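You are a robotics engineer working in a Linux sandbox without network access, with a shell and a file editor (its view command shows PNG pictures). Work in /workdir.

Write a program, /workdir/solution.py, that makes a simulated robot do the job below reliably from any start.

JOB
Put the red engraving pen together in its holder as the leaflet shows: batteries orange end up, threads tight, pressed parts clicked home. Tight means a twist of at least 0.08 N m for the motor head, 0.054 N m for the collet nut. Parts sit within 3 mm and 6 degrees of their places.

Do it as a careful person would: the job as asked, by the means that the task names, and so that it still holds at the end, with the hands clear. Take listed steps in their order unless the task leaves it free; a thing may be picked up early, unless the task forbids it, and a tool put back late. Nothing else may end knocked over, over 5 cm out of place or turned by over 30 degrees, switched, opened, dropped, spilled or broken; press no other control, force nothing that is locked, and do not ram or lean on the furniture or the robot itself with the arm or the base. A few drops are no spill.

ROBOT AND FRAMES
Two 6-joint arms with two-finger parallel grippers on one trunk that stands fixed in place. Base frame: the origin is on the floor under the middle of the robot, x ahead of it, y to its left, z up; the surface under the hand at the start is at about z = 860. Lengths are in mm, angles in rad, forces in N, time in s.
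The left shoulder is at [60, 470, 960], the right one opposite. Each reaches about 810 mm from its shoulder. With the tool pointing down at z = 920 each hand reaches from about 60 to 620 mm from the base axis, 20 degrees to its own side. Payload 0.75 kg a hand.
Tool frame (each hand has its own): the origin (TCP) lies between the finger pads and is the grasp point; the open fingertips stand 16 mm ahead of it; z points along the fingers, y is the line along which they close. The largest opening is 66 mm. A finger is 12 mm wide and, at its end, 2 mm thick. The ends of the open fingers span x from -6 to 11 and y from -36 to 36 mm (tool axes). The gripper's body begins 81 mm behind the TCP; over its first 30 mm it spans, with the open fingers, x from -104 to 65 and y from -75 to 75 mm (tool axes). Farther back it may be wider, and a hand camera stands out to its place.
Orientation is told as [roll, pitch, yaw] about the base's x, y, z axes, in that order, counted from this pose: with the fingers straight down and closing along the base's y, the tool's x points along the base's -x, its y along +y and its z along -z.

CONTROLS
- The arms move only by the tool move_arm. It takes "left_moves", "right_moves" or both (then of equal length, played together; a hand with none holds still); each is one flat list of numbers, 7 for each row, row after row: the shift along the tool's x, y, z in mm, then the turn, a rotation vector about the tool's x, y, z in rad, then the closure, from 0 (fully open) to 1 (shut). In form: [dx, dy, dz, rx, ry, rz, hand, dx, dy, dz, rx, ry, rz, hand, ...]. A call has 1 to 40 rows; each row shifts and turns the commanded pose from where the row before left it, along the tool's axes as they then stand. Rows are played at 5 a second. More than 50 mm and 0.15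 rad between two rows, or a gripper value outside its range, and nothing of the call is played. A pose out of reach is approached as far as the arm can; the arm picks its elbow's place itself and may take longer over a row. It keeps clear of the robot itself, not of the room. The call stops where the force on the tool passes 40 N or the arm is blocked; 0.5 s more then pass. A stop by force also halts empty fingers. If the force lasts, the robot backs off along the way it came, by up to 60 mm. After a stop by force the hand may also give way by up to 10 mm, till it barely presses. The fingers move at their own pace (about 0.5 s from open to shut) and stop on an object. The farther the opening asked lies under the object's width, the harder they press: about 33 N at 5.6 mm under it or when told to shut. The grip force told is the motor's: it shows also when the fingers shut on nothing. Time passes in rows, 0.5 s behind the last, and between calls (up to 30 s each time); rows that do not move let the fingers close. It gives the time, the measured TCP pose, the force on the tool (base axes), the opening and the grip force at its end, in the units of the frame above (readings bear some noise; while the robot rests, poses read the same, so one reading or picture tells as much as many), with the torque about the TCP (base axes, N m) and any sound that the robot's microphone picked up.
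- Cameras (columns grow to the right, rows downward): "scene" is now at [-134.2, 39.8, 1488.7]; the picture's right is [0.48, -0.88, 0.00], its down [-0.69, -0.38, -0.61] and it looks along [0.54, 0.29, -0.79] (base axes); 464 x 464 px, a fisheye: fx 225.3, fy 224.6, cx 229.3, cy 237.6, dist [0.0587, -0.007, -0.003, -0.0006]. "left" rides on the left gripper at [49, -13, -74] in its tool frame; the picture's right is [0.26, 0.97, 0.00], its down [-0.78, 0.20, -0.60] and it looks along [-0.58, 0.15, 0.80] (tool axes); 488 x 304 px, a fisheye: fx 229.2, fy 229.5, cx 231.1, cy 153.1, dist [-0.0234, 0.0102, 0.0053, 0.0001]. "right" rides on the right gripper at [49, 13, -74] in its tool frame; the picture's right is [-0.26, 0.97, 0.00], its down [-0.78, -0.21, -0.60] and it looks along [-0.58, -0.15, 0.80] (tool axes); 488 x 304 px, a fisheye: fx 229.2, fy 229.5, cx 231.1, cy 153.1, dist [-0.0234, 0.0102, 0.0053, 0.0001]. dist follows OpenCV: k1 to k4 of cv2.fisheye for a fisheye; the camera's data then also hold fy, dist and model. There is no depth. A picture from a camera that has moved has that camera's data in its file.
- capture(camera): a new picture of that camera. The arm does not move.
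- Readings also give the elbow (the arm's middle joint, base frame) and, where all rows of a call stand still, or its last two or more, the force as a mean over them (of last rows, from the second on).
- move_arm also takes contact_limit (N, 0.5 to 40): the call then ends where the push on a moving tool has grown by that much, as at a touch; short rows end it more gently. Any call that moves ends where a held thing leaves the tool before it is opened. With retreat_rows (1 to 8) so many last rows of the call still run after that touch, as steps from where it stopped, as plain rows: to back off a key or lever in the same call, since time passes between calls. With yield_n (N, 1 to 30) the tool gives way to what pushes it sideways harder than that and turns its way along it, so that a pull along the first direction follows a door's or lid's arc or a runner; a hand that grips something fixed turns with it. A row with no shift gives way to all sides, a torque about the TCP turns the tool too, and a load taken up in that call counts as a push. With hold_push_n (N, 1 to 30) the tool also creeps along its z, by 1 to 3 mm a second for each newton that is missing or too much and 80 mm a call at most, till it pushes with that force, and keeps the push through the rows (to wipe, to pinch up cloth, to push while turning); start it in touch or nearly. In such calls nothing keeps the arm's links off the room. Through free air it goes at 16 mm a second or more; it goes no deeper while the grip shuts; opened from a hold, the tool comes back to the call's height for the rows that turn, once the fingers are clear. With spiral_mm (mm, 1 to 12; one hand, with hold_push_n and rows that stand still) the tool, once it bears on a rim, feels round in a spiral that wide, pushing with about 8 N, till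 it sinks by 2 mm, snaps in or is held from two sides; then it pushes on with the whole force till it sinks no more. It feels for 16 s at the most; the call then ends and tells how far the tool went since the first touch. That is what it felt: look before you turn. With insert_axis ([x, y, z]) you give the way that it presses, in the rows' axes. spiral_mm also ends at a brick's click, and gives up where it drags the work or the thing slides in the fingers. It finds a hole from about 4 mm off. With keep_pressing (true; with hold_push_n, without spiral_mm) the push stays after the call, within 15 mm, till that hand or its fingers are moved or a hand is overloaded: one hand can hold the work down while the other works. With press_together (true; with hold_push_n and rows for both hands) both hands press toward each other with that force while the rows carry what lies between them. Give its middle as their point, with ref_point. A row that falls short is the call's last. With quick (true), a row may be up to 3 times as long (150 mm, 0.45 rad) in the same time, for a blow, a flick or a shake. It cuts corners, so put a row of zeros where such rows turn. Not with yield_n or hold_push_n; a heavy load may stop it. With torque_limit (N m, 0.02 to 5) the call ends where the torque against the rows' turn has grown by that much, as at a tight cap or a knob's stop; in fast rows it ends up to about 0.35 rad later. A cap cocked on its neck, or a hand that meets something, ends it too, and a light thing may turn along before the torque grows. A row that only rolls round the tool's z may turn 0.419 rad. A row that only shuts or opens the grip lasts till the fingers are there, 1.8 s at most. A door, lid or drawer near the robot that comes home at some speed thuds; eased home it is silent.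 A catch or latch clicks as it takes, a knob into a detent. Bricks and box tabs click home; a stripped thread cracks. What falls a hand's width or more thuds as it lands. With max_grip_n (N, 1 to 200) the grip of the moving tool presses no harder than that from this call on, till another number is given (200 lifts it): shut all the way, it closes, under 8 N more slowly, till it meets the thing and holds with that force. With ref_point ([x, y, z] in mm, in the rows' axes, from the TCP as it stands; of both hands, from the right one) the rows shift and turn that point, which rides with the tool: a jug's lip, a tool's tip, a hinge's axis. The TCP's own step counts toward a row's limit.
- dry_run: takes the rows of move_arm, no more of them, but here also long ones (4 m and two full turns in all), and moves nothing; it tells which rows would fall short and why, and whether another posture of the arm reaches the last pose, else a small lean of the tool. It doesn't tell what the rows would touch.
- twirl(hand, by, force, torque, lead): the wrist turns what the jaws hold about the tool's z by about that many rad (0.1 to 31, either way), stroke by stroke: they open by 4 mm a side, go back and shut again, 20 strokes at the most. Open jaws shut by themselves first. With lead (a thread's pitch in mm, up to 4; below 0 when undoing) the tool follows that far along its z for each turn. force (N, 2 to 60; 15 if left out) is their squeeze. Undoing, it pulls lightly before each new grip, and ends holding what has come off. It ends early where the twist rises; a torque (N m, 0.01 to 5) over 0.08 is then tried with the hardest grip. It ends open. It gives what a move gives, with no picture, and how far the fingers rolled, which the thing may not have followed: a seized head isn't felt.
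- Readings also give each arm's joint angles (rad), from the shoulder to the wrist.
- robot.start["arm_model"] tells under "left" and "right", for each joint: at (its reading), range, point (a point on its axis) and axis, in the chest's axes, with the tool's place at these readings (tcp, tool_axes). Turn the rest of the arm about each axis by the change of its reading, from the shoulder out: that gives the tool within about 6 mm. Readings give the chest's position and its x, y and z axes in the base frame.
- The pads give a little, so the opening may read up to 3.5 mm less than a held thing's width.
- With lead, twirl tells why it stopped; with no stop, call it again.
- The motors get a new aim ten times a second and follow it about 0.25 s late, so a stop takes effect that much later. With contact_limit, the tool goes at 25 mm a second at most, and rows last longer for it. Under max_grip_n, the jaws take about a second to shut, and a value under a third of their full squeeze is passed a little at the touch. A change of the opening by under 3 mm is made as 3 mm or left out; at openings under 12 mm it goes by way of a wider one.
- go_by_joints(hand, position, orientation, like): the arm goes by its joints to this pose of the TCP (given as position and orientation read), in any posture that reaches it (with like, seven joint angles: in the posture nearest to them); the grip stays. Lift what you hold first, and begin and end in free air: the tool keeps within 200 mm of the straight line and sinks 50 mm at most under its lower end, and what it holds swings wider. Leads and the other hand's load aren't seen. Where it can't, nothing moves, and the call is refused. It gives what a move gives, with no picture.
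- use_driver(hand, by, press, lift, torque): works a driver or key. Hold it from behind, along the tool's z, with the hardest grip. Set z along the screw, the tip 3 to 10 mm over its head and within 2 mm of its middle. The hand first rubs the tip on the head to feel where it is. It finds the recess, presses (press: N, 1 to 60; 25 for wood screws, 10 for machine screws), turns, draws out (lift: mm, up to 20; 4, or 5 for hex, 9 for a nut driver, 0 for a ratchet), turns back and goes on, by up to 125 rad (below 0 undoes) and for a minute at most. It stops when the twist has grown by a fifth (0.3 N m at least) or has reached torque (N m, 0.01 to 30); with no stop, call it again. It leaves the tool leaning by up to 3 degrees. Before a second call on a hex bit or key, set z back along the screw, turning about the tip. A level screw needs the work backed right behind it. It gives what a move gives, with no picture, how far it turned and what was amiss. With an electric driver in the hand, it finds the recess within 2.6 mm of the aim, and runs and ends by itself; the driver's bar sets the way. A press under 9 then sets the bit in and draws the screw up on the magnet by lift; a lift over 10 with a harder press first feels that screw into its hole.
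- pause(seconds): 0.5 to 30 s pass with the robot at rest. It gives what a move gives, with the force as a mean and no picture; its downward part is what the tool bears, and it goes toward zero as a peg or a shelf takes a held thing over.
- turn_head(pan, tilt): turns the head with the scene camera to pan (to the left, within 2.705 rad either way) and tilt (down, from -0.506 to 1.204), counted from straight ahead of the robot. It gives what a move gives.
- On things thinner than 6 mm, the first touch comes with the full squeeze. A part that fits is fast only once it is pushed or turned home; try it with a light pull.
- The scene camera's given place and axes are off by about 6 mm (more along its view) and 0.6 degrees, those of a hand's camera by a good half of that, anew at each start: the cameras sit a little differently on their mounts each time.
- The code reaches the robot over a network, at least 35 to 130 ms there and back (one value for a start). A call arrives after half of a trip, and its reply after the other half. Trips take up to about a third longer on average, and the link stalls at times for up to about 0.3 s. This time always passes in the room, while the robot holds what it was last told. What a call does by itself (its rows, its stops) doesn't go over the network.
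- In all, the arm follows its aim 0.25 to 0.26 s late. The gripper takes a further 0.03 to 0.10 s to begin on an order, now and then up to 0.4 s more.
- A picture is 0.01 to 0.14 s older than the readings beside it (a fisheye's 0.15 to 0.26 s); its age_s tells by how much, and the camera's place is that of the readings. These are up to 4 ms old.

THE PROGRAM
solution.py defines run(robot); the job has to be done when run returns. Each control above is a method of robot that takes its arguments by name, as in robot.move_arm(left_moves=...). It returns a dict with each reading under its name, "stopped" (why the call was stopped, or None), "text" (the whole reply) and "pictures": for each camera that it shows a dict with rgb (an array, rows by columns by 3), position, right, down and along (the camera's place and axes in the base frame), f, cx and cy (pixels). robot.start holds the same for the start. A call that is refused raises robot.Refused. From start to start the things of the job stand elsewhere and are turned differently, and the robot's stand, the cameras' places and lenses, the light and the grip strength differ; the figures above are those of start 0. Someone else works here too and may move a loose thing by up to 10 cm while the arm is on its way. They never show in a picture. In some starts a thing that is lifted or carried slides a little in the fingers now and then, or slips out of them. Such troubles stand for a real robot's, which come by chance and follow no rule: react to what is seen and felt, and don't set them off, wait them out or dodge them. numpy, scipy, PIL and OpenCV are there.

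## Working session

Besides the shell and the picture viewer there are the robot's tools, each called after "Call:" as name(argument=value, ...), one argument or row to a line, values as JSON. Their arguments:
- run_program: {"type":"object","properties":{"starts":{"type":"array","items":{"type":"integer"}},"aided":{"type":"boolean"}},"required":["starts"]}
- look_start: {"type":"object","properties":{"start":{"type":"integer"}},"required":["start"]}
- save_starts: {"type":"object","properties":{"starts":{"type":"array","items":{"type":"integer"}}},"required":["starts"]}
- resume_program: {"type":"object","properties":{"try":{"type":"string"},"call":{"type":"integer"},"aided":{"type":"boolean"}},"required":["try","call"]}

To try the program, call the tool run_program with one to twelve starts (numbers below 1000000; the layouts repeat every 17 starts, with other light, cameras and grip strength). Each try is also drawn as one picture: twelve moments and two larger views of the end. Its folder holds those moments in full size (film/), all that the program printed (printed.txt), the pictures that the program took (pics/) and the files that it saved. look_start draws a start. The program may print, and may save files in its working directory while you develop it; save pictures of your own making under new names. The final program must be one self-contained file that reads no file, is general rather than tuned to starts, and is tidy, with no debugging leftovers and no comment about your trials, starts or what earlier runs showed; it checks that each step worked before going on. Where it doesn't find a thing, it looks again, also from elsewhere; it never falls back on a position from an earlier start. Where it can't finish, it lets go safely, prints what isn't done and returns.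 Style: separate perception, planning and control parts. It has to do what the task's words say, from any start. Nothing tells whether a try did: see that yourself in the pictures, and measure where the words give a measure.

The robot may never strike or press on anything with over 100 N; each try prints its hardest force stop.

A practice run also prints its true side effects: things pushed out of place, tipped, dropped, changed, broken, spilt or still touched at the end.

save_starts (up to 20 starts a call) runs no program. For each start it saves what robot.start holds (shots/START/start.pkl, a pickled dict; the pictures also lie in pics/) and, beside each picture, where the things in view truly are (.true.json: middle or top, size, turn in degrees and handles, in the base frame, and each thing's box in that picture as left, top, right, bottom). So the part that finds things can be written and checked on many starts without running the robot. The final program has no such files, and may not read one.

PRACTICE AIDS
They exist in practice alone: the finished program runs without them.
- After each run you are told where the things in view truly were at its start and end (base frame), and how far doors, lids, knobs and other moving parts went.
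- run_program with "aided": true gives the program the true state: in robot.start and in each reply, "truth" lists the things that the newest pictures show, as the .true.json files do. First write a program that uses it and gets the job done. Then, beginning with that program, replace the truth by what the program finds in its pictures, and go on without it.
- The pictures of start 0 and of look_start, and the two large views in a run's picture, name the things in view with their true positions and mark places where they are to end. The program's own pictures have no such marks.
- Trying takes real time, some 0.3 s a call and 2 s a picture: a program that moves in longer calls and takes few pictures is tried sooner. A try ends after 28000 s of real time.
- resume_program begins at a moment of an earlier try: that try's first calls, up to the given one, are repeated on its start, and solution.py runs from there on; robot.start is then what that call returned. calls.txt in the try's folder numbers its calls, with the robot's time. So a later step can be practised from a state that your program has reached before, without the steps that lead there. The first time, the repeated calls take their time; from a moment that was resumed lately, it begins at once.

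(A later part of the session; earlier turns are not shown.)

```bash
cd /workdir && cat dev/a_geom.py dev/b_model.py
```

```text
"""Puts the red engraving pen together in its holder.

Perception fits edge models of the parts to the camera pictures and learns from them how far the arms'
readings are off.  Planning chooses hands, grips and paths that are in reach and clear.  Control moves
the soft arms in closed loop.  The job at the end strings the leaflet's steps together and checks each.
Lengths are in mm, angles in rad, and poses are 4 x 4 matrices in the base frame unless said otherwise.
"""
import itertools

import cv2
import numpy as np
from scipy.spatial import ConvexHull
from scipy.spatial.transform import Rotation

# ======================================================================================================
# Geometry
# ======================================================================================================

DEG = np.pi / 180
UP = np.array([0., 0., 1.])
FINGERS_DOWN = np.diag([-1., 1., -1.])


class Trouble(Exception):
    """A step did not work out."""


def norm(v):
    return np.linalg.norm(v, axis=-1)


def unit(v):
    return v / (norm(v)[..., None] + 1e-12)


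def wrap(angle):
    return (angle + np.pi) % (2 * np.pi) - np.pi


def rot(vector):
    return cv2.Rodrigues(np.asarray(vector, float))[0]


def rot_x(a):
    return rot([a, 0, 0])


def rot_y(a):
    return rot([0, a, 0])


def rot_z(a):
    return rot([0, 0, a])


def rotvec(R):
    return Rotation.from_matrix(R).as_rotvec()


def swing(a, b):
    """The shortest rotation vector that takes direction a to direction b."""
    axis = np.cross(a, b)
    return unit(axis) * np.arctan2(norm(axis), a @ b)


def pose(p=(0, 0, 0), R=np.eye(3)):
    T = np.eye(4)
    T[:3, :3], T[:3, 3] = R, p
    return T


def inverse(T):
    return np.linalg.inv(T)


def apply(T, points):
    return np.asarray(points, float) @ T[:3, :3].T + T[:3, 3]


def shifted(T, by):
    return pose(T[:3, 3] + by, T[:3, :3])


def nudged(T, twist, about=None):
    """T shifted by twist[:3] and turned by twist[3:] about its own origin or the given point."""
    centre = T[:3, 3] if about is None else about
    R = rot(twist[3:])
    return pose(centre + R @ (T[:3, 3] - centre) + twist[:3], R @ T[:3, :3])


def twist_between(A, B):
    return np.r_[B[:3, 3] - A[:3, 3], rotvec(B[:3, :3] @ A[:3, :3].T)]


def lever(offset):
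    """Turns a twist about one point into the same twist about a point that lies this far from it."""
    M = np.eye(6)
    M[:3, 3:] = np.cross(offset, np.eye(3))
    return M


def both(R):
    """Applies a rotation to both halves of a twist."""
    return np.kron(np.eye(2), R)


def leaning(azimuth, tilt):
    """Tool axes with the fingers leaning from straight down toward the azimuth, the camera below them."""
    return rot_z(azimuth) @ rot_y(-tilt) @ FINGERS_DOWN


def heading(v):
    return np.arctan2(v[1], v[0])


class Linkage:
    """Kinematics of one arm.  Joints: waist, shoulder, elbow, forearm roll, wrist pitch, tool turn."""
    UPPER, CRANK, FORE, HAND = 305.85, 0.196, 300., 199.7
    FLANGE = np.array([[0., 0., 1.], [0., 1., 0.], [-1., 0., 0.]])
    LOW = np.array([-3.05, -1.81, 0.04, -3.05, -1.83, -3.05])
    HIGH = np.array([3.05, 1.22, 3.10, 3.05, 2.19, 3.05])

    def __init__(self, side, shoulder):
        self.shoulder = shoulder
        self.mirror = 1 if side == 'right' else -1
        self.signs = np.array([self.mirror, 1, 1, self.mirror, 1, self.mirror])

    def from_reading(self, angles):
        return np.delete(angles, 2) * self.signs

    def to_reading(self, q):
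        return np.insert(q * self.signs, 2, 0.)

    def chain(self, q):
        """The tool's pose, and a point on each joint's axis with that axis."""
        waist = rot_z(q[0])
        elbow = self.shoulder + waist @ rot_y(q[1] + self.CRANK)[:, 2] * self.UPPER
        fore = waist @ rot_y(q[1] + q[2] - np.pi / 2)
        wrist = elbow + fore[:, 0] * self.FORE
        rolled = fore @ rot_x(q[3])
        R = rolled @ rot_y(q[4]) @ rot_x(q[5]) @ self.FLANGE
        points = np.array([self.shoulder, self.shoulder, elbow, wrist, wrist, wrist])
        axes = np.array([UP, waist[:, 1], waist[:, 1], fore[:, 0], rolled[:, 1], R[:, 2]])
        return pose(wrist + R[:, 2] * self.HAND, R), points, axes

    def forward(self, q):
        return self.chain(q)[0]

    def jacobian(self, q):
        T, points, axes = self.chain(q)
        return np.vstack([np.cross(axes, T[:3, 3] - points).T, axes.T])

    def slack(self, T):
        """How much farther the arm could stretch at this pose."""
        return self.UPPER + self.FORE - norm(T[:3, 3] - T[:3, 2] * self.HAND - self.shoulder)

    def solve(self, T, near=np.zeros(6)):
        """The joint angles for a pose, with the wrist as near to the given angles as can be, or None."""
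        w = T[:3, 3] - T[:3, 2] * self.HAND - self.shoulder
        d = norm(w)
        if not 100 < d < self.UPPER + self.FORE:
            return None
        upper = np.arccos((self.UPPER ** 2 + d * d - self.FORE ** 2) / (2 * self.UPPER * d))
        fore = np.arccos((self.FORE ** 2 + d * d - self.UPPER ** 2) / (2 * self.FORE * d))
        slope = np.arccos(w[2] / d)
        arm = [heading(w), slope - upper - self.CRANK, upper + fore + self.CRANK]
        M = (rot_z(arm[0]) @ rot_y(slope + fore - np.pi / 2)).T @ T[:3, :3] @ self.FLANGE.T
        pitch = np.arccos(np.clip(M[0, 0], -1, 1))
        options = [np.array(arm + [np.arctan2(s * M[1, 0], -s * M[2, 0]), s * pitch,
                                   np.arctan2(s * M[0, 1], s * M[0, 2])]) for s in (1, -1)]
        options = [q for q in options if (q > self.LOW).all() and (q < self.HIGH).all()]
        return min(options, key=lambda q: abs(q[3] - near[3]), default=None)


# ======================================================================================================
# Models of the things
# ======================================================================================================

def stations(length, spacing):
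    """Evenly spread fractions of a line, as a column."""
    n = max(2, int(round(length / spacing)))
    return ((np.arange(n) + .5) / n)[:, None]


class Hull:
    """A convex solid that hides things and is in the way, but has no edges to look for."""

    def __init__(self, corners):
        self.corners = np.array(corners, float)
        self.planes = np.unique(ConvexHull(self.corners).equations.round(6), axis=0)

    def edges(self, eye):
        return []

    def hides(self, points, eye, grow):
        height = points @ self.planes[:, :3].T + self.planes[:, 3] - grow
        rate = (eye - points) @ self.planes[:, :3].T + 1e-9
        crossing = -height / rate
        return (np.where(rate < 0, crossing, 0).max(1).clip(0) < np.where(rate > 0, crossing, 1).min(1).clip(None, 1))

    def distance(self, points):
        return (points @ self.planes[:, :3].T + self.planes[:, 3]).max(1)

    def surface(self, spacing):
        """Points over the solid's skin, for clearance checks."""
        hull = ConvexHull(self.corners)
        points = [self.corners]
        for a, b, c in self.corners[hull.simplices]:
            n = int(max(norm(a - b), norm(b - c), norm(c - a)) / spacing) + 1
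            points.append([a + (b - a) * i / n + (c - a) * j / n for i in range(n + 1) for j in range(n + 1 - i)])
        points = np.vstack(points)
        return points[np.sort(np.unique(np.round(points / spacing * 1.5), axis=0, return_index=True)[1])]


class Box(Hull):
    """A box whose edges may be rounded; a rounded edge shows only where it bounds the outline."""

    def __init__(self, low, high, fillet=0., spacing=5., trust=1., foot=1.):
        super().__init__(list(itertools.product(*zip(low, high))))
        self.low, self.high = np.array(low, float), np.array(high, float)
        self.fillet, self.spacing, self.trust, self.foot = fillet, spacing, trust, foot

    def edges(self, eye):
        found = []
        for a, i, j in itertools.product(range(3) if self.trust else (), (-1, 1), (-1, 1)):
            b, c = (a + 1) % 3, (a + 2) % 3
            start, along = self.low.copy(), np.eye(3)[a]
            start[b] = self.high[b] if i > 0 else self.low[b]
            start[c] = self.high[c] if j > 0 else self.low[c]
            trust = self.trust * (self.foot if a != 2 and start[2] == self.low[2] else 1)
            view = eye - start
            faces = int(view[b] * i > 0) + int(view[c] * j > 0)
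            if not trust or faces == 0 or (faces == 2 and self.fillet):
                continue
            out = unit(np.array([-view[c], view[b]]))
            start[[b, c]] += self.fillet * (out * np.sign(out @ [i, j]) - [i, j])
            length = self.high[a] - self.low[a] - 2 * self.fillet
            points = start + along * (self.fillet + length * stations(length, self.spacing))
            found.append((points, np.tile(along, (len(points), 1)), trust))
        return found

    def hides(self, points, eye, grow):
        return super().hides(points, eye, grow - 0.45 * self.fillet * (grow < 0))

    def distance(self, points):
        beyond = np.maximum(self.low - points, points - self.high)
        return norm(beyond.clip(0)) + beyond.max(1).clip(None, 0)


class Round:
    """A turned solid about an upright axis: bands (z0, r0, z1, r1), and rims (z, r) that show as circles."""

    def __init__(self, bands, rims, at=(0, 0, 0), spacing=2.5, trust=1., clear=False):
        self.bands, self.rims, self.at = bands, rims, np.array(at, float)
        self.spacing, self.trust, self.clear = spacing, trust, clear

    def edges(self, eye):
        eye = eye - self.at
        found = []
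        for z0, r0, z1, r1 in self.bands:
            grazing = (r0 + (r1 - r0) / (z1 - z0) * (eye[2] - z0)) / (norm(eye[:2]) + 1e-9)
            for a in heading(eye) + np.arccos(grazing) * np.array([-1, 1]) if abs(grazing) < 1 else ():
                start = np.array([r0 * np.cos(a), r0 * np.sin(a), z0])
                line = np.array([r1 * np.cos(a), r1 * np.sin(a), z1]) - start
                points = self.at + start + line * stations(norm(line), self.spacing)
                found.append((points, np.tile(unit(line), (len(points), 1)), self.trust))
        for z, r in self.rims:
            a = heading(eye) + 2 * np.pi * stations(2 * np.pi * max(r, 3), self.spacing)[:, 0]
            points = self.at + np.c_[r * np.cos(a), r * np.sin(a), z + 0 * a]
            found.append((points, np.c_[-np.sin(a), np.cos(a), 0 * a], self.trust * .5))
        return found

    def hides(self, points, eye, grow):
        sight, points = eye - points + 1e-9, points - self.at
        hidden = np.zeros(len(points), bool)
        for z0, r0, z1, r1 in () if self.clear else self.bands:
            ends = (np.array([[z0 - grow], [z1 + grow]]) - points[:, 2]) / sight[:, 2]
            first, last = ends.min(0).clip(0), ends.max(0).clip(None, 1)
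            taper = (r1 - r0) / (z1 - z0)
            radius, widening = r0 + grow + taper * (points[:, 2] - z0), taper * sight[:, 2]
            a = (sight[:, :2] ** 2).sum(1) - widening ** 2
            b = (points[:, :2] * sight[:, :2]).sum(1) - radius * widening
            c = (points[:, :2] ** 2).sum(1) - radius ** 2
            t = np.array([first, last, np.clip(-b / a.clip(1e-9), first, last)])
            hidden |= (last > first) & (((a * t + 2 * b) * t + c).min(0) < 0)
        return hidden

    def distance(self, points):
        points = points - self.at
        radius, z = norm(points[:, :2]), points[:, 2]
        beyond = np.array([[radius - max(r0, r1), np.maximum(z0 - z, z - z1)] for z0, r0, z1, r1 in self.bands])
        return (np.linalg.norm(beyond.clip(0), axis=1) + beyond.max(1).clip(None, 0)).min(0)

    def surface(self, spacing):
        a = np.arange(8) * np.pi / 4
        return self.at + np.vstack([np.c_[r * np.cos(a), r * np.sin(a), z + 0 * a] for z0, r0, z1, r1 in self.bands
                                    for z, r in np.linspace([z0, r0], [z1, r1], int((z1 - z0) / spacing) + 2)])


class Squashed:
    """A round solid that is pressed to an oval along its y."""

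    def __init__(self, shape, share):
        self.shape, self.scale = shape, np.array([1, share, 1])

    def edges(self, eye):
        return [(points * self.scale, unit(tangents * self.scale), trust)
                for points, tangents, trust in self.shape.edges(eye / self.scale)]

    def hides(self, points, eye, grow):
        return self.shape.hides(points / self.scale, eye / self.scale, grow)

    def distance(self, points):
        return self.shape.distance(points / self.scale)


class Body:
    """A rigid thing.  `place` is its pose in the frame of what carries it: a hand, a body or nothing."""

    def __init__(self, name, shapes, place=np.eye(4), carrier=None):
        self.name, self.shapes, self.place, self.carrier = name, shapes, place, carrier

    @property
    def pose(self):
        return self.place if self.carrier is None else self.carrier.pose @ self.place

    def put(self, T, carrier):
        self.place = T if carrier is None else inverse(carrier.pose) @ T
        self.carrier = carrier

    def rides_on(self, other):
        return self is other or self.carrier is other or (isinstance(self.carrier, Body) and self.carrier.rides_on(other))

    def point(self, height):
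        return apply(self.pose, UP * height)


TABLE_Z = 860.
BOARD_TOP = 9.

# The board's frame lies on the table under its middle; each part's frame lies in the middle of its foot.
BOARD = [Box((-89, -177.2, 0), (89, 177.2, BOARD_TOP), spacing=12, trust=.3),
         Box((-26.5, 72, BOARD_TOP), (69, 171.5, 22.7), spacing=8, trust=.5, foot=.5),
         Round([(0, 7.95, 16, 7.95)], [(0, 7.95), (16, 7.95)], at=(-39.9, -91.7, BOARD_TOP), spacing=4),
         Round([(0, 8.8, 7.8, 8.8)], [(0, 8.8), (7.8, 8.8)], at=(45, -152.7, BOARD_TOP), spacing=5, trust=.5),
         Round([(0, 6.6, 7.8, 6.6)], [(0, 6.6), (7.8, 6.6)], at=(-40, -152.5, BOARD_TOP), spacing=5, trust=.5)]
HOLDER = [Box((-44.5, -44.5, 0), (44.5, 44.5, 12), fillet=2, foot=.3),
          Box((-18.85, -18.85, 12), (18.85, 18.85, 41.9), spacing=4, foot=.5),
          Box((-11.35, -11.35, 41.85), (11.35, 11.35, 41.9), spacing=4, foot=0)]
HOLDER_AT = (20, 0, BOARD_TOP)
LEAFLET = [Hull([(x, y, z) for x, z in ((-97, 0), (97, 0), (38, 265)) for y in (-210, 210)])]


class Part(Body):
    """A part of the pen: its model, its length, and its place on the board if it has one."""
    KINDS = {
        'barrel': (96, (48.15, 93.8, 9), [Box((-10.8, -10.8, 0), (10.8, 10.8, 86), fillet=2.5, spacing=3),
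                                          Round([(86, 8.05, 95.8, 8.05)], [(95.8, 8.05), (95.8, 6.3)], spacing=2)]),
        'battery': (44, (48.3, 148.8, 9), [Round([(0, 5.05, 42.8, 5.05)], [(0, 5.05), (30.8, 5.05), (42.8, 5.05)])]),
        'second battery': (44, (-6.6, 148.8, 9), [Round([(0, 5.05, 42.8, 5.05)], [(0, 5.05), (30.8, 5.05), (42.8, 5.05)])]),
        'motor head': (66, (45, -91.9, 9), [Round([(0, 11.4, 16, 11.4), (16, 9.45, 43, 9.45), (43, 3.5, 66, 3.5)],
                                                  [(0, 11.4), (16, 9.45), (43, 9.1), (66, 3.5)], spacing=2)]),
        'sleeve': (28, None, [Round([(0, 12.9, 28, 12.9)], [(0, 12.7), (0, 9.8), (28, 12.7), (28, 9.8)])]),
        'nose ring': (9, (-59.7, 55, 9), [Round([(0, 12.7, 5, 12.7), (5, 12.7, 9, 10.45)],
                                                [(0, 12.7), (9, 10.45), (9, 3.65)], spacing=2)]),
        'burr': (38, (-39.9, -91.7, 14), [Round([(0, 1.17, 38, 1.17)], [], spacing=1.5)]),
        'collet nut': (15.5, (-63.5, 112, 9), [Round([(0, 6.9, 12, 6.9), (12, 6.9, 15.5, 5)],
                                                     [(0, 6.9), (15.5, 5)], spacing=1.5)]),
        'cap': (46, None, [Round([(0, 10, 46, 10)], [(0, 10), (46, 9.3)], clear=True)]),
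    }

    def __init__(self, name):
        self.length, self.home, shapes = self.KINDS[name]
        super().__init__(name, shapes)
        self.skin = np.vstack([shape.surface(8) for shape in shapes])


class Gripper:
    """The shape of a hand in its tool frame."""
    TIP = np.array([3.8, 0, 15.4])
    FINGER = Hull([(-.7, 0, 15.4), (8.3, 0, 15.4), (-.7, 2.6, 15.4), (8.9, 2.6, 15.4), (-26, 7, -52), (19, 6.5, -48),
                   (20, 26, -39), (-22, 26, -39)])
    KNUCKLE = Box((-29, 7, -72), (29, 32, -42), trust=0)
    # Edges of one finger that its own camera sees: start, end, number of samples, least contrast.
    OUTLINE = [((-.71, .05, 15.37), (8.25, .1, 15.44), 4, 8), ((-.71, .05, 15.37), (-20.13, 5.43, -38.35), 14, 8),
               ((9.33, 3.13, 13.55), (19.22, 23.86, -35.07), 14, 8), ((2.62, 2.08, -1.93), (-14.41, 6.6, -50.12), 10, 1.5),
               ((2.62, 2.08, -1.93), (9.74, 5.56, -37.92), 10, 1.5)]

    def __init__(self, mount):
        x, y, z = mount[:3, 3]
        self.frame = [Box((-32, -76, -103), (24, 76, -70), trust=0), Box((-107, -25, -137), (-30, 25, -85), trust=0),
                      Box((-38, -32, -225), (32, 32, -100), trust=0)]
        self.camera = Box((20, y - 13, z - 22), (x + 19, y + 13, z + 8), trust=0)
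        self.frame_skin = np.vstack([box.surface(22) for box in self.frame] + [self.camera.surface(14)])
        self.finger_skin = np.vstack([self.FINGER.surface(6), self.KNUCKLE.surface(16)])

    @staticmethod
    def jaws(width):
        """Frames of the two fingers; the second is mirrored."""
        return [pose((0, side * width / 2, 0), np.diag([1., side, 1.])) for side in (1, -1)]

    def solids(self, T, width, camera=True):
        """The hand's solids with their poses."""
        return ([(shape, T @ jaw) for jaw in self.jaws(width) for shape in (self.FINGER, self.KNUCKLE)]
                + [(shape, T) for shape in self.frame + [self.camera] * camera])

    def fingers_skin(self, width):
        return np.vstack([apply(jaw, self.finger_skin) for jaw in self.jaws(width)])
```

```bash
cd /workdir && cat dev/c_see.py
```

```text
# ======================================================================================================
# Perception
# ======================================================================================================

def camera_pose(data):
    axes = np.array([data['right'], data['down'], data['along']]).T
    return pose(data['position'], Rotation.from_matrix(axes).as_matrix())


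def spread(shift, turn):
    """Covariance of a twist from standard deviations in mm and degrees."""
    return np.diag(np.r_[np.ones(3) * shift, np.ones(3) * turn * DEG] ** 2)


def spread_about(frame, shift, turn):
    """The same for a twist along the axes of a frame and about its origin, as seen by what the frame lies in."""
    M = lever(-frame[:3, 3]) @ both(frame[:3, :3])
    return M @ spread(shift, turn) @ M.T


class Picture:
    """A fisheye picture.  The camera sits at `mount` on `base`, which is known within `doubt`."""
    RIM = 246

    def __init__(self, data, base, mount, doubt, arm=None):
        self.focal, self.centre = np.array([data['f'], data['fy']]), np.array([data['cx'], data['cy']])
        self.dist = np.array(data['dist'])
        self.rgb = np.asarray(data['rgb'])
        self.image = cv2.GaussianBlur(self.rgb.astype('f4'), (0, 0), .7)
        self.base, self.mount, self.doubt, self.arm = base, mount, doubt, arm
        self.width = arm.width if arm else None
        self.tensors = {}

    @property
    def camera(self):
        return self.base @ self.mount

    @property
    def eye(self):
        return self.camera[:3, 3]

    def stretch(self, angle):
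        return 1 + np.polyval(np.r_[self.dist[::-1], 0], angle * angle)

    def project(self, points):
        p = apply(inverse(self.camera), points)
        off_axis = norm(p[..., :2]) + 1e-9
        angle = np.arctan2(off_axis, p[..., 2]).clip(0, 1.6)
        return self.centre + self.focal * p[..., :2] * (angle * self.stretch(angle) / off_axis)[..., None]

    def ray(self, pixels):
        p = (pixels - self.centre) / self.focal
        angle = radius = norm(p)
        for _ in range(8):
            angle = radius / self.stretch(angle)
        return np.concatenate([unit(p) * np.sin(angle)[..., None], np.cos(angle)[..., None]], -1) @ self.camera[:3, :3].T

    def inside(self, pixels):
        return ((pixels > 3).all(-1) & (pixels < np.array(self.rgb.shape[1::-1]) - 4).all(-1)
                & (norm(pixels - self.centre) < self.RIM))

    def trace(self, points, tangents):
        """Pixels of points on edges, the edges' normals there, and which of them are of use."""
        pixels = self.project(points)
        along = self.project(points + .1 * tangents) - pixels
        usable = self.inside(pixels) & (norm(along) * norm(points - self.eye) > .025 * self.focal[0])
        return pixels, unit(along)[..., ::-1] * [1, -1], usable

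    def sample(self, pixels, image=None):
        image = self.image if image is None else image
        flat = pixels.reshape(-1, 2).astype('f4')
        grid = np.pad(flat, ((0, 1000 - len(flat) % 1000), (0, 0))).reshape(-1, 1000, 2)
        values = cv2.remap(image, grid, None, cv2.INTER_LINEAR, borderMode=cv2.BORDER_REPLICATE)
        return values.reshape(-1, *image.shape[2:])[:len(flat)].reshape(*pixels.shape[:-1], *image.shape[2:])

    def tensor(self, blur):
        """The direction of the edge at each pixel, near full strength for all but faint edges."""
        if blur not in self.tensors:
            gx, gy = cv2.Sobel(self.image, cv2.CV_32F, 1, 0) / 8, cv2.Sobel(self.image, cv2.CV_32F, 0, 1) / 8
            tensor = np.dstack([(gx * gx).sum(2), (gx * gy).sum(2), (gy * gy).sum(2)])
            tensor /= (np.sqrt(tensor[..., 0] + tensor[..., 2]) + 4)[..., None] ** 2
            self.tensors[blur] = cv2.GaussianBlur(tensor, (0, 0), blur)
        return self.tensors[blur]

    def agreement(self, pixels, normals, blur):
        """Near 1 where the picture has an edge with that normal, near 0 or below elsewhere."""
        a, b = normals[..., 0], normals[..., 1]
        weights = np.stack([a * a - b * b / 2, 3 * a * b, b * b - a * a / 2], -1)
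        return (self.sample(pixels, self.tensor(blur)) * weights).sum(-1)

    def find_edges(self, pixels, normals, reach):
        """How far along each normal the likeliest edge lies, and its contrast."""
        steps = np.arange(-reach - 1.5, reach + 1.6, .5)
        lines = pixels[:, None] + steps[:, None] * normals[:, None]
        sideways = (normals[:, ::-1] * [1, -1])[:, None]
        profile = sum(self.sample(lines + k * sideways) for k in (-1, 0, 1)) / 3
        slope = norm(profile[:, 2:] - profile[:, :-2])
        before, here, after = slope[:, :-2], slope[:, 1:-1], slope[:, 2:]
        merit = ((here >= before) & (here > after)) * np.sqrt(here) * np.exp(-(steps[2:-2] / reach) ** 2)
        best = np.arange(len(pixels)), merit.argmax(1)
        fine = .25 * (before - after)[best] / (before - 2 * here + after)[best].clip(None, -1e-6)
        found = merit[best] > 0
        return np.where(found, steps[2:-2][best[1]] + fine, 0), here[best] * found

    def sensitivity(self, points, pixels, normals):
        """How many pixels each point moves along its normal for a mm along each axis."""
        return np.stack([((self.project(points + 1e-3 * e) - pixels) * normals).sum(1) for e in np.eye(3)], 1) * 1e3


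class Calibration:
    """A Kalman filter for how a hand's true pose differs from what its motors tell.

    The state holds the joints' offsets, the sag of three joints, a twist of the arm's foot about the
    middle of the work, and a small twist of the hand that takes up what is left and wanders as it moves.
    """
    PRIOR = np.r_[[.04] * 6, [.012] * 3, 10, 10, 3, .004, .004, .03, 1.5, 1.5, 1.5, .005, .005, .005]
    WANDER = spread(.9, .25)
    PIVOT = np.array([400., 0., TABLE_Z])

    def __init__(self, linkage):
        self.linkage, self.state, self.last_seen = linkage, np.zeros(len(self.PRIOR)), None
        self.cov = np.diag(self.PRIOR ** 2)

    def loads(self, q):
        T, points, axes = self.linkage.chain(q)
        return np.diag(-np.cross(axes, T[:3, 3] - 100 * T[:3, 2] - points)[:, 2] / 300)[:, [1, 2, 4]]

    def offsets(self, q):
        return self.state[:6] + self.loads(q) @ self.state[6:9]

    def frames(self):
        return nudged(np.eye(4), self.state[9:15], self.PIVOT), nudged(np.eye(4), self.state[15:])

    def true(self, q, read=None):
        """The true pose at motor angles q.  `read` is the pose that the motors tell, if finer than q."""
        foot, hand = self.frames()
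        finer = np.eye(4) if read is None else inverse(self.linkage.forward(q)) @ read
        return foot @ self.linkage.forward(q + self.offsets(q)) @ finer @ hand

    def motors(self, T, near=np.zeros(6)):
        """The motor angles that truly give the pose, or None."""
        foot, hand = self.frames()
        q = self.linkage.solve(inverse(foot) @ T @ inverse(hand), near)
        return None if q is None else q - self.offsets(q)

    def jacobian(self, q):
        T, joints = self.true(q), self.linkage.jacobian(q + self.offsets(q))
        return np.hstack([joints, joints @ self.loads(q), lever(T[:3, 3] - self.PIVOT), both(T[:3, :3])])

    def doubt(self, q):
        """The covariance of the true pose, for a picture taken now."""
        moved = 1. if self.last_seen is None else min(1., .05 + 8 * np.abs(q - self.last_seen).max())
        self.cov[15:, 15:] += self.WANDER * moved
        self.last_seen = q
        J = self.jacobian(q)
        return J @ self.cov @ J.T

    def learn(self, q, correction, left):
        """Takes in that a picture moved the pose at q by this twist and left this covariance."""
        J = self.jacobian(q)
        before = J @ self.cov @ J.T
        gain = self.cov @ J.T @ np.linalg.inv(before)
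        self.state = self.state + gain @ correction
        self.cov = self.cov - gain @ (before - left) @ gain.T


class Outline:
    """The edge points of all things that one picture should show."""

    def __init__(self, picture, bodies, arms, wanted=None):
        eye, rows = picture.eye, []
        solids = [(shape, body.pose, -.3) for body in bodies for shape in body.shapes]
        for arm in arms:
            own = arm is picture.arm
            hand = arm.gripper.solids(picture.base, picture.width, False) if own else arm.gripper.solids(arm.pose, arm.width)
            solids += [(shape, T, .6 if own else 1.5) for shape, T in hand]
        for body in wanted or bodies:
            T = body.pose
            rows += [(apply(T, points), tangents @ T[:3, :3].T, np.full(len(points), trust), np.full(len(points), body))
                     for shape in body.shapes for points, tangents, trust in shape.edges(apply(inverse(T), eye))]
        points, tangents, trust, owner = (np.concatenate(column) for column in zip(*rows))
        pixels, normals, seen = picture.trace(points, tangents)
        for shape, T, grow in solids:
            back = inverse(T)
            seen[seen] = ~shape.hides(apply(back, points[seen]), apply(back, eye), grow)
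        crowding = (norm(picture.project(points + 2.5 * tangents) - pixels) / 3).clip(0, 1)
        self.points, self.tangents, self.trust, self.owner, self.pixels, self.normals = (
            column[seen] for column in (points, tangents, trust * crowding, owner, pixels, normals))


def robust_weights(offsets, contrast, reach):
    return (contrast > 2) * (contrast / 10).clip(0, 1) / (1 + (offsets / (.3 * reach)) ** 2) / .6 ** 2


class Eyes:
    """Fits the models of the things to pictures."""
    NEAR, FAR = (3, 2, 1.5, 1.5), (7, 5, 4, 3, 2, 1.5, 1.5)
    DRAWS = np.random.default_rng(0).normal(size=(600, 6)) * np.linspace(0, 2, 600)[:, None]

    def __init__(self, bodies, arms):
        self.bodies, self.arms = bodies, arms

    def outline(self, picture, wanted=None):
        return Outline(picture, self.bodies, self.arms, wanted)

    def score(self, pictures, wanted):
        """How well the pictures show these bodies where they are thought to be, and how much of them."""
        total = weight = 0
        for picture in pictures:
            seen = self.outline(picture, wanted)
            offsets, contrast = picture.find_edges(seen.pixels, seen.normals, 2)
            match = picture.agreement(seen.pixels, seen.normals, .5) * np.exp(-offsets ** 2) * (contrast > 2)
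            total, weight = total + match @ seen.trust, weight + seen.trust.sum()
        return total / (weight + 1e-6), weight

    def fit(self, pictures, loose=(), reaches=NEAR, priors=None):
        """Moves the cameras and the loose bodies until the models' edges lie on those of the pictures.

        `loose` pairs each body with the covariance of its pose in its own frame; `priors` are the poses
        about which the covariances hold.  Returns the covariance of each camera and body after the fit.
        """
        movers = list(pictures) + [body for body, _ in loose]
        priors = priors or {}
        homes = [priors.get(m, m.base if isinstance(m, Picture) else m.place) for m in movers]
        size = 6 * len(movers)
        for reach in reaches:
            H, b = np.zeros((size, size)), np.zeros(size)
            frames = [m.base if isinstance(m, Picture) else m.pose for m in movers]
            for picture in pictures:
                seen = self.outline(picture)
                offsets, contrast = picture.find_edges(seen.pixels, seen.normals, reach)
                pull = picture.sensitivity(seen.points, seen.pixels, seen.normals)
                J = np.hstack([np.hstack([pull, np.cross(seen.points - T[:3, 3], pull)])
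                               * (self.carried(seen.owner, m) - (m is picture))[:, None] for m, T in zip(movers, frames)])
                weighted = J.T * seen.trust * robust_weights(offsets, contrast, reach)
                H, b = H + weighted @ J, b + weighted @ offsets
            for k, (mover, T, home) in enumerate(zip(movers, frames, homes)):
                if k < len(pictures):
                    cov = mover.doubt
                else:
                    home = T @ inverse(mover.place) @ home
                    cov = both(home[:3, :3]) @ loose[k - len(pictures)][1] @ both(home[:3, :3]).T
                block, information = slice(6 * k, 6 * k + 6), np.linalg.inv(cov)
                H[block, block] += information
                b[block] += information @ twist_between(T, home)
            steps = np.linalg.solve(H, b).reshape(-1, 6)
            for body, T, step in list(zip(movers, frames, steps))[len(pictures):]:
                body.place = body.place @ inverse(T) @ nudged(T, step)
            for picture, step in zip(pictures, steps):
                self.move_camera(picture, nudged(picture.base, step))
        cov = np.linalg.inv(H)
        return {mover: cov[6 * k:6 * k + 6, 6 * k:6 * k + 6] for k, mover in enumerate(movers)}

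    def carried(self, owners, mover):
        """1 for each edge point that moves with this body, or with the hand of this picture."""
        carrier = mover.arm if isinstance(mover, Picture) else mover
        riders = {body for body in self.bodies if carrier is not None and body.rides_on(carrier)}
        return np.array([owner in riders for owner in owners], float)

    @staticmethod
    def move_camera(picture, base):
        picture.base = base
        if picture.arm and picture.arm.latest is picture:
            picture.arm.pose = base

    def aim_camera(self, picture, span, rolls=(0,), tries=1):
        """Finds the camera's pose when it may be off by up to `span` pixels.  Returns score and covariance."""
        prior, options = picture.base, []
        seen = self.outline(picture, [body for body in self.bodies if not body.rides_on(picture.arm)])
        if len(seen.points) < 30:
            return 0., picture.doubt
        keep = slice(None, None, len(seen.points) // 200 + 1)
        middle = np.average(seen.pixels, 0, seen.trust)
        shifts = np.array(list(itertools.product(np.arange(-span, span + 1, 2.), repeat=2)))
        for roll in rolls:
            R = rot_z(roll * DEG)[:2, :2]
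            pixels = middle + (seen.pixels[keep] - middle) @ R.T + shifts[:, None]
            scores = picture.agreement(pixels, seen.normals[keep] @ R.T, 2.) @ seen.trust[keep]
            sight = picture.ray(middle)
            turn = swing(picture.ray(middle + shifts[scores.argmax()]), sight) - sight * roll * DEG
            options.append((scores.max(), nudged(prior, np.r_[0, 0, 0, turn], picture.eye)))
        results = []
        for _, start in sorted(options, key=lambda option: -option[0])[:tries]:
            self.move_camera(picture, start)
            cov = self.fit([picture], reaches=self.FAR, priors={picture: prior})[picture]
            results.append((self.score([picture], None)[0], picture.base, cov))
        score, base, cov = max(results, key=lambda result: result[0])
        self.move_camera(picture, base)
        return score, cov

    def search(self, pictures, body, cov, blur=1.2):
        """Moves the body to the pose that suits the pictures best, among poses spread as the covariance says."""
        twists = self.DRAWS @ np.linalg.cholesky(cov).T
        T = body.pose
        moves = np.array([T @ nudged(np.eye(4), twist) for twist in twists]) @ inverse(T)
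        scores = -.1 * (self.DRAWS ** 2).sum(1)
        for picture in pictures:
            seen = self.outline(picture, [other for other in self.bodies if other.rides_on(body)])
            turns = moves[:, :3, :3].transpose(0, 2, 1)
            pixels, normals, usable = picture.trace(seen.points @ turns + moves[:, None, :3, 3], seen.tangents @ turns)
            scores += (picture.agreement(pixels, normals, blur) * usable) @ seen.trust
        body.place = body.place @ nudged(np.eye(4), twists[scores.argmax()])


def locate_camera_on_hand(pictures, given):
    """The camera's true pose in the tool frame, from the outlines of the open fingers.

    The pictures' bases are set to the tool frame for this.  Returns the pose and the share of edges found.
    """
    rows = [(apply(jaw, start + np.subtract(end, start) * ((np.arange(n) + 1) / (n + 1))[:, None]),
             np.tile(jaw[:3, :3] @ unit(np.subtract(end, start)), (n, 1)), np.full(n, least))
            for jaw in Gripper.jaws(pictures[0].width) for start, end, n, least in Gripper.OUTLINE]
    points, tangents, least = (np.concatenate(column) for column in zip(*rows))
    bases = [picture.base for picture in pictures]
    shifts = np.array(list(itertools.product(np.arange(-11, 11.1), np.arange(-7, 7.1), np.arange(-13, 13.1))))
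    scores = 0
    for picture in pictures:
        picture.base, picture.mount = np.eye(4), given
        pixels, normals, usable = picture.trace(points - shifts[:, None], tangents)
        scores = scores + (picture.agreement(pixels, normals, 1.5) * usable).sum(1)
    mount, information = shifted(given, shifts[scores.argmax()]), np.linalg.inv(spread(5, .25))
    for reach in Eyes.FAR[2:]:
        H, b, found = information.copy(), information @ twist_between(mount, given), []
        for picture in pictures:
            picture.mount = mount
            pixels, normals, usable = picture.trace(points, tangents)
            offsets, contrast = picture.find_edges(pixels, normals, reach)
            pull = picture.sensitivity(points, pixels, normals)
            J = -np.hstack([pull, np.cross(points - mount[:3, 3], pull)])
            weighted = J.T * usable * (contrast > least) / (1 + (offsets / (.25 * reach)) ** 2) / .5 ** 2 / len(pictures)
            H, b = H + weighted @ J, b + weighted @ offsets
            found.append(((contrast > least) & (np.abs(offsets) < .7))[usable & (least > 2)].mean())
        mount = nudged(mount, np.linalg.solve(H, b))
    for picture, base in zip(pictures, bases):
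        picture.base, picture.mount = base, mount
    return mount, np.mean(found)
```

```bash
cd /workdir && cat dev/d_plan.py dev/e_ctrl.py
```

```text
# ======================================================================================================
# Planning
# ======================================================================================================

GRIP_POINT = np.array([3., 0., 13.])


def hand_at(point, R):
    """The tool pose with these axes that has the point between its fingertips."""
    return pose(point - R @ GRIP_POINT, R)


class Planner:
    """Finds postures and paths that are in reach and keep clear of the things and of the other arm."""
    LINK_RADIUS = 42.
    TRAVEL_MARGIN = 16.

    def __init__(self, bodies, obstacles, arms):
        self.bodies, self.obstacles, self.arms = bodies, obstacles, arms

    def other(self, arm):
        return next(other for other in self.arms if other is not arm)

    @staticmethod
    def link_points(arm, q):
        shoulder, _, elbow, wrist = arm.linkage.chain(q)[1][:4]
        return np.vstack([np.linspace(shoulder, elbow, 8)[3:], np.linspace(elbow, wrist, 11)[1:]])

    def clearance(self, arm, q, width, touching=(), other=True):
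        """The least gap around the arm at q, less an allowance for the parts that are not placed as finely.

        The fingers and what they hold may touch the bodies in `touching`.  `other` is True for the other
        arm as it stands, a list of its postures with its width, or False.
        """
        T = arm.calibration.true(q)
        fine = [apply(T, arm.gripper.fingers_skin(width))]
        fine += [apply(T @ body.place, body.skin) for body in self.bodies if body.carrier is arm and body not in touching]
        fine, frame, links = np.vstack(fine), apply(T, arm.gripper.frame_skin), self.link_points(arm, q)
        points = np.vstack([fine, frame, links])
        allowance = np.r_[np.zeros(len(fine)), np.full(len(frame), 4), np.full(len(links), self.LINK_RADIUS)]
        gap = (points[:, 2] - allowance).min() - TABLE_Z
        for body in self.bodies + self.obstacles:
            if body.carrier not in self.arms:
                first = len(fine) * (body in touching)
                local = apply(inverse(body.pose), points[first:])
                extra = 5 * (body in self.obstacles)
                gap = min([gap] + [(shape.distance(local) - allowance[first:]).min() - extra for shape in body.shapes])
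        partner = self.other(arm)
        for q_other, width_other in [(partner.q, partner.width)] if other is True else other or ():
            T_other = partner.calibration.true(q_other)
            gap = min(gap, (norm(points[:, None] - self.link_points(partner, q_other)).min(1) - allowance).min()
                      - self.LINK_RADIUS - 5)
            if norm(T_other[:3, 3] - T[:3, 3]) < 500:
                solids = partner.gripper.solids(T_other, width_other)
                solids += [(shape, T_other @ body.place) for body in self.bodies if body.carrier is partner for shape in body.shapes]
                gap = min([gap] + [(shape.distance(apply(inverse(F), points)) - allowance).min() - 12 for shape, F in solids])
        return gap

    @staticmethod
    def posture(arm, T, near=np.zeros(6), slack=4.):
        """Motor angles for a pose that leave the arm some reach to spare, or None."""
        q = arm.calibration.motors(T, near)
        return None if q is None or arm.linkage.slack(arm.linkage.forward(q)) < slack else q

    @staticmethod
    def strain(arm, q):
        """How awkward a posture is for fine moves: stretched out, or with the wrist straight or twisted."""
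        slack = arm.linkage.slack(arm.linkage.forward(q))
        return 12 / slack + 4 * max(0, .45 - abs(q[4])) + .25 * q[3] ** 2 + max(0, abs(q[5]) - 2.6) * 3

    def leg_is_clear(self, arm, start, end, margin):
        reach = np.abs(end - start) @ [600, 550, 450, 180, 230, 110] + 1e-6
        done = 0.
        while done < 1:
            gap = self.clearance(arm, start + (end - start) * done, arm.width)
            if gap < margin:
                return False
            done += max(gap - margin, 10) / reach
        return True

    def detours(self, arm, q):
        """Postures above this one and drawn back from it."""
        T = arm.calibration.true(q)
        back = unit((arm.linkage.shoulder - T[:3, 3]) * [1, 1, 0])
        shifts = [UP * rise + away for rise in (0, 40, 90, 160, 240) for away in (0, 70 * back, 160 * back, np.array([-110, 0, 0]))]
        found = [self.posture(arm, shifted(T, shift), q) for shift in shifts[1:]]
        return [via for via in found if via is not None and self.clearance(arm, via, arm.width) > self.TRAVEL_MARGIN]

    def route(self, arm, goal):
        """Postures to go through on the way to the goal, the goal last."""
        start, checked = arm.q, {}
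        leaving, arriving = (min(self.TRAVEL_MARGIN, self.clearance(arm, q, arm.width) - 2) for q in (start, goal))
        if self.leg_is_clear(arm, start, goal, max(min(leaving, arriving), 8)):
            return [goal]

        def clear(a, b):
            if (id(a), id(b)) not in checked:
                margin = min(leaving if a is start else self.TRAVEL_MARGIN, arriving if b is goal else self.TRAVEL_MARGIN)
                checked[id(a), id(b)] = self.leg_is_clear(arm, a, b, margin)
            return checked[id(a), id(b)]

        first, last = self.detours(arm, start), self.detours(arm, goal)
        paths = [[start, via, goal] for via in first + last] + [[start, a, b, goal] for a in first for b in last]
        paths.sort(key=lambda path: norm(np.diff(path, axis=0) * [1, 1, .8, .3, .4, .2]).sum() + .1 * len(path))
        for path in paths:
            if clear(*path[:2]) and clear(*path[-2:]) and clear(*path[1:3]):
                return path[1:]
        raise Trouble(f'the {arm.side} arm has no clear way')

    @staticmethod
    def cheapest(options, gap_of, wanted, least):
        """Of (cost, choice) pairs the best, where each mm by which the gap falls short of `wanted` costs too."""
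        best, lowest = None, np.inf
        for cost, choice in sorted(options, key=lambda option: option[0]):
            if cost >= lowest:
                break
            gap = gap_of(choice)
            cost += 2 * max(0, 1 - (gap - least) / (wanted - least)) ** 2
            if gap >= least and cost < lowest:
                best, lowest = choice, cost
        return lowest, best

    def viewpoint(self, arm, target, azimuths, tilts, distances, cost=lambda azimuth: 0, other=True, sights=()):
        """A posture from which the hand's camera has the target in the middle, or None.

        Tilts and distances are listed with the best first.  The other hand must not hide the `sights`.
        """
        options = []
        for azimuth, (i, tilt), (j, distance) in itertools.product(azimuths, enumerate(tilts), enumerate(distances)):
            R = leaning(azimuth, tilt * DEG)
            T = pose(target - R @ (arm.mount[:3, 3] + arm.mount[:3, 2] * distance), R)
            q = self.posture(arm, T)
            if q is not None:
                options.append((cost(azimuth) + .15 * i + .25 * j + .3 * self.strain(arm, q), q))
        partner = self.other(arm)

        def gap_of(q):
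            eye = apply(arm.calibration.true(q), arm.mount[:3, 3])
            q_other, width = (partner.q, partner.width) if other is True else other[0] if other else (None, None)
            for shape, T in partner.gripper.solids(partner.calibration.true(q_other), width) if len(sights) else ():
                if shape.hides(apply(inverse(T), sights), apply(inverse(T), eye), 1.).any():
                    return -1
            return self.clearance(arm, q, 66, other=other)

        return self.cheapest(options, gap_of, 25, 12)[1]

    def grasp(self, part, poses, height, tilts, opening, seat, spins, turns):
        """The best way to take a part that has one of these (equal) poses and bring it upright to the seat.

        Returns the arm, the part's pose, the tool's pose in the part's frame and the azimuth at the seat.
        """
        options = []
        for arm, flipped, (rank, tilt) in itertools.product(self.arms, (0, 1), enumerate(tilts)):
            held = hand_at(UP * height, leaning(0, tilt * DEG) @ rot_z(np.pi * flipped))
            toward, places = heading(seat[:3, 3] - arm.linkage.shoulder), []
            for turn in turns:
                q = self.posture(arm, seat @ pose(R=rot_z(turn)) @ held, slack=25)
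                if q is not None:
                    places.append((self.strain(arm, q) + abs(wrap(turn - toward)), turn))
            for T, spin in itertools.product(poses, spins) if places else ():
                grip = pose(R=rot_z(spin)) @ held
                q = self.posture(arm, T @ grip, slack=10)
                slant = abs((T @ grip)[2, 1])
                if q is not None and slant < .45 and (T @ grip)[2, 2] < -.3:
                    cost = min(places)[0] + self.strain(arm, q) + .15 * rank + .6 * flipped + 3 * slant
                    options.append((cost, (arm, T, grip, min(places)[1], q)))

        def gap_of(choice):
            arm, T, grip, _, q = choice
            above = self.posture(arm, shifted(T @ grip, UP * 40), q)
            return -1 if above is None else min(self.clearance(arm, at, opening, [part], other=False) for at in (q, above))

        cost, best = self.cheapest(options, gap_of, 6, -1)
        return best and best[:4]

    def parking(self, arm):
        """A posture that leaves the work to the other arm."""
        options = []
        for waist, radius, height in itertools.product((15, 30, 45, 60, 75), (230, 300), (1080, 1140, 1200)):
            R = leaning(arm.linkage.mirror * waist * DEG, 15 * DEG)
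            point = arm.linkage.shoulder * [1, 1, 0] + rot_z(arm.linkage.mirror * waist * DEG) @ [radius, 0, height]
            q = self.posture(arm, pose(point, R))
            if q is not None:
                options.append((abs(waist - 45) / 60 + (height - 1080) / 200 + (radius - 230) / 300, q))
        return self.cheapest(options, lambda q: self.clearance(arm, q, 66, other=False), 45, 15)[1]


# ======================================================================================================
# Control
# ======================================================================================================

class Rig:
    """The robot: makes the calls and keeps both arms' readings up to date."""

    def __init__(self, robot):
        self.robot, self.text, self.stopped = robot, '', None
        self.arms = [Arm(self, side, robot.start) for side in ('left', 'right')]

    def call(self, name, **arguments):
        try:
            reply = getattr(self.robot, name)(**arguments)
        except self.robot.Refused as refusal:
            raise Trouble(f'{name} was refused: {refusal}') from None
        if 'left_position' in reply:
            self.text, self.stopped = reply['text'], reply['stopped']
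            for arm in self.arms:
                arm.note(reply)
        return reply


class Arm:
    """One arm.  `pose` is the true pose of its tool, `aim` the pose that its motors were last told.

    The joints are soft and stick, so the aim has to lead the wanted pose; `lead` is that twist.
    """
    STIFFNESS = np.array([290., 290., 295., 110., 110., 110.]) * 1e3
    SAG = np.array([.0117, .007, .014])
    FRICTION = np.array([.003, .0085, .0075, .004, .0035, .004])
    FULL_WIDTH = 66.

    def __init__(self, rig, side, start):
        model = start['arm_model'][side]
        self.rig, self.side, self.latest = rig, side, None
        self.linkage = Linkage(side, np.add(model['point'][1], np.round(start['chest position'])))
        self.calibration = Calibration(self.linkage)
        given = camera_pose(start['pictures'][side])
        self.mount = self.given_mount = inverse(self.linkage.forward(self.linkage.from_reading(model['at']))) @ given
        self.gripper = Gripper(self.mount)
        self.note(start)
        self.aim, self.closure = None, 0.

    def note(self, reply):
        self.q = self.linkage.from_reading(reply[f'{self.side}_joint angles'])
        R = Rotation.from_euler('xyz', reply[f'{self.side}_orientation']).as_matrix() @ FINGERS_DOWN
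        self.read = pose(reply[f'{self.side}_position'], R)
        self.pose = self.calibration.true(self.q, self.read)
        self.width = reply[f'{self.side}_grip_width']
        self.force, self.torque = np.array(reply[f'{self.side}_contact_force']), np.array(reply[f'{self.side}_torque'])

    def picture(self, data=None):
        data = data or self.rig.call('capture', camera=self.side)['pictures'][self.side]
        self.read = camera_pose(data) @ inverse(self.given_mount)
        self.pose = self.calibration.true(self.q, self.read)
        self.latest = Picture(data, self.pose, self.mount, self.calibration.doubt(self.q), self)
        return self.latest

    def learn(self, cov):
        """Takes the fitted pose of the latest picture into the calibration."""
        correction = twist_between(self.calibration.true(self.q, self.read), self.latest.base)
        self.calibration.learn(self.q, correction, cov)
        self.pose = self.calibration.true(self.q, self.read)

    def swing_to(self, q):
        """Goes by the joints to these motor angles, leading them by what the arm's weight takes away."""
        told = q - self.calibration.loads(q) @ self.SAG
        aim = self.linkage.forward(told)
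        self.rig.call('go_by_joints', hand=self.side, position=aim[:3, 3].tolist(),
                      orientation=Rotation.from_matrix(aim[:3, :3] @ FINGERS_DOWN).as_euler('xyz').tolist(),
                      like=self.linkage.to_reading(told).tolist())
        self.aim = aim

    def travel_to(self, q, splits=2):
        """The same, in shorter legs where the robot refuses a long one."""
        try:
            self.swing_to(q)
        except Trouble:
            if not splits:
                raise
            self.travel_to((self.q + q) / 2, splits - 1)
            self.travel_to(q, splits - 1)

    def play(self, aims, still=0, **options):
        """Sends the motors through these aims, one a row."""
        rows = []
        for aim in aims:
            twist = twist_between(self.aim, aim)
            parts = int(max(norm(twist[:3]) / 45, norm(twist[3:]) / .14)) + 1
            for _ in range(parts):
                rows += [*twist.reshape(2, 3).dot(self.aim[:3, :3]).ravel() / parts, self.closure]
                self.aim = nudged(self.aim, twist / parts)
        rows += [0, 0, 0, 0, 0, 0, self.closure] * still
        self.rig.call('move_arm', **{f'{self.side}_moves': [float(x) for x in rows]}, **options)
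        if self.rig.stopped:
            self.aim = None
            raise Trouble(f'the {self.side} arm was stopped: {self.rig.stopped}')

    def move(self, twist, step=10., **options):
        """Shifts and turns the aim by a twist, at most `step` a row."""
        if self.aim is None:
            self.swing_to(self.q)
        twist = np.r_[twist, np.zeros(6 - len(twist))]
        if self.linkage.slack(nudged(self.aim, twist)) < .5:
            raise Trouble(f'a pose is out of the {self.side} arm\'s reach')
        rows = min(40, int(max(norm(twist[:3]) / step, norm(twist[3:]) / .08)) + 1)
        self.play([nudged(self.aim, twist * (i + 1) / rows) for i in range(rows)], **options)

    def leading(self, q, sense, push=0.):
        """The aim that holds the motors at q while each joint is about to move in the given sense.

        With `push`, the fingertips also press straight down with that force.
        """
        loads, J = self.calibration.loads(q), self.linkage.jacobian(q)
        friction = self.FRICTION * np.r_[1, abs(loads[1, 0]), 1, 1, 1, 1]
        rise = (lever(self.linkage.forward(q)[:3, :3] @ GRIP_POINT) @ J)[2]
        return self.linkage.forward(q - loads @ self.SAG + friction * sense - push * rise / self.STIFFNESS)

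    def follow(self, poses, still=0, **options):
        """Moves the tool through these poses, one a row, leading each joint by its friction."""
        if self.aim is None:
            self.swing_to(self.q)
        path = [self.motors(T) for T in [self.pose] + poses]
        steps = np.diff(path, axis=0)
        senses = np.tanh(8 * steps / (norm(steps)[:, None] + 1e-6))
        self.play([self.leading(path[0], .7 * senses[0])] + [self.leading(q, sense) for q, sense in zip(path[1:], senses)], still, **options)

    def motors(self, T):
        q = self.calibration.motors(T, self.q)
        if q is None:
            raise Trouble(f'a pose is out of the {self.side} arm\'s reach')
        return q

    def press(self, T, push, still=2):
        """Holds the tool toward a pose while it presses down."""
        q = self.motors(T)
        down = self.motors(shifted(T, -UP)) - q
        self.move(twist_between(self.aim, self.leading(q, np.tanh(8 * down / norm(down)), push)), 4., still=still)

    def glide(self, T, step=6., **options):
        """Moves the tool straight to a pose."""
        twist = twist_between(self.pose, T)
        rows = min(36, int(max(norm(twist[:3]) / step, norm(twist[3:]) / .06)) + 1)
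        self.follow([nudged(self.pose, twist * (i + 1) / rows) for i in range(rows)], **options)

    def relax(self):
        """Takes all push out of the joints without moving them."""
        twist = twist_between(self.aim, self.leading(self.calibration.motors(self.pose, self.q), 0))
        self.move(twist, 15.)

    def miss(self, T, point):
        """How far the tool's own point lies from where the pose would have it."""
        return apply(T, point) - apply(self.pose, point)

    def outward(self):
        return unit((self.pose[:3, 3] - self.linkage.shoulder) * [1, 1, 0])

    def align(self, T, point, within=.4, swing=5., tries=8, log=False):
        """Brings the tool's own point down to the pose's.  Returns the sideways miss.

        The joints stick and jump in small moves, so each try takes a run-up, always from the same side.
        """
        aside, bias = np.cross(UP, self.outward()) * swing, np.zeros(6)
        for i in range(tries):
            miss, turn = self.miss(T, point), twist_between(self.pose, T)[3:]
            if log: print('      align', REC.n, miss, turn / DEG)
            ease = 1 + i / tries
            if norm(miss[:2]) < within * ease and -2.5 < miss[2] < 1.5 and norm(turn) < .8 * DEG * ease:
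                break
            if i:
                bias += np.r_[miss, turn] * max(.35, .8 / i ** .5)
            goal = nudged(T, bias, apply(T, point))
            self.follow([shifted(goal, aside * a + UP * h) for a, h in
                         ((.5, 9), (1, 15), (.5, 12), (0, 9), (0, 6), (0, 3), (0, 0))], 1)
        return norm(self.miss(T, point)[:2])

    def sink(self, T, point, pace=3., stall=5., log=False):
        """Lowers the tool's own point to the pose's, till it is there or bears on something.  Returns the height left."""
        lowest, idle = np.inf, 0.
        while True:
            miss, outward = self.miss(T, point), self.outward()
            if log: print('      sink', REC.n, miss, self.force)
            if -miss[2] < lowest - .7:
                lowest, idle = -miss[2], 0.
            if miss[2] > -.7 or idle >= stall:
                return -miss[2]
            down = np.clip(-miss[2] * .8, 1.5, pace)
            self.move(outward * np.clip(miss @ outward * .5, -.15 * down, .15 * down) * (not idle) - UP * down, 1.6)
            idle += down

    def search_hole(self, force, spiral):
        """Lets the robot feel for a hole under the tool and push into it."""
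        lag = self.aim[:3, 3] - self.read[:3, 3]
        self.play([], 2, hold_push_n=force, spiral_mm=spiral, insert_axis=(-self.pose[2, :3]).tolist())
        self.aim[:3, 3] = self.read[:3, 3] + lag

    def set_width(self, width, force=None):
        """Opens or shuts the fingers, and waits until they are there."""
        if self.aim is None:
            self.swing_to(self.q)
        self.closure = float(np.clip(1 - width / self.FULL_WIDTH, 0, 1))
        self.play([], 1, **({} if force is None else {'max_grip_n': force}))
```

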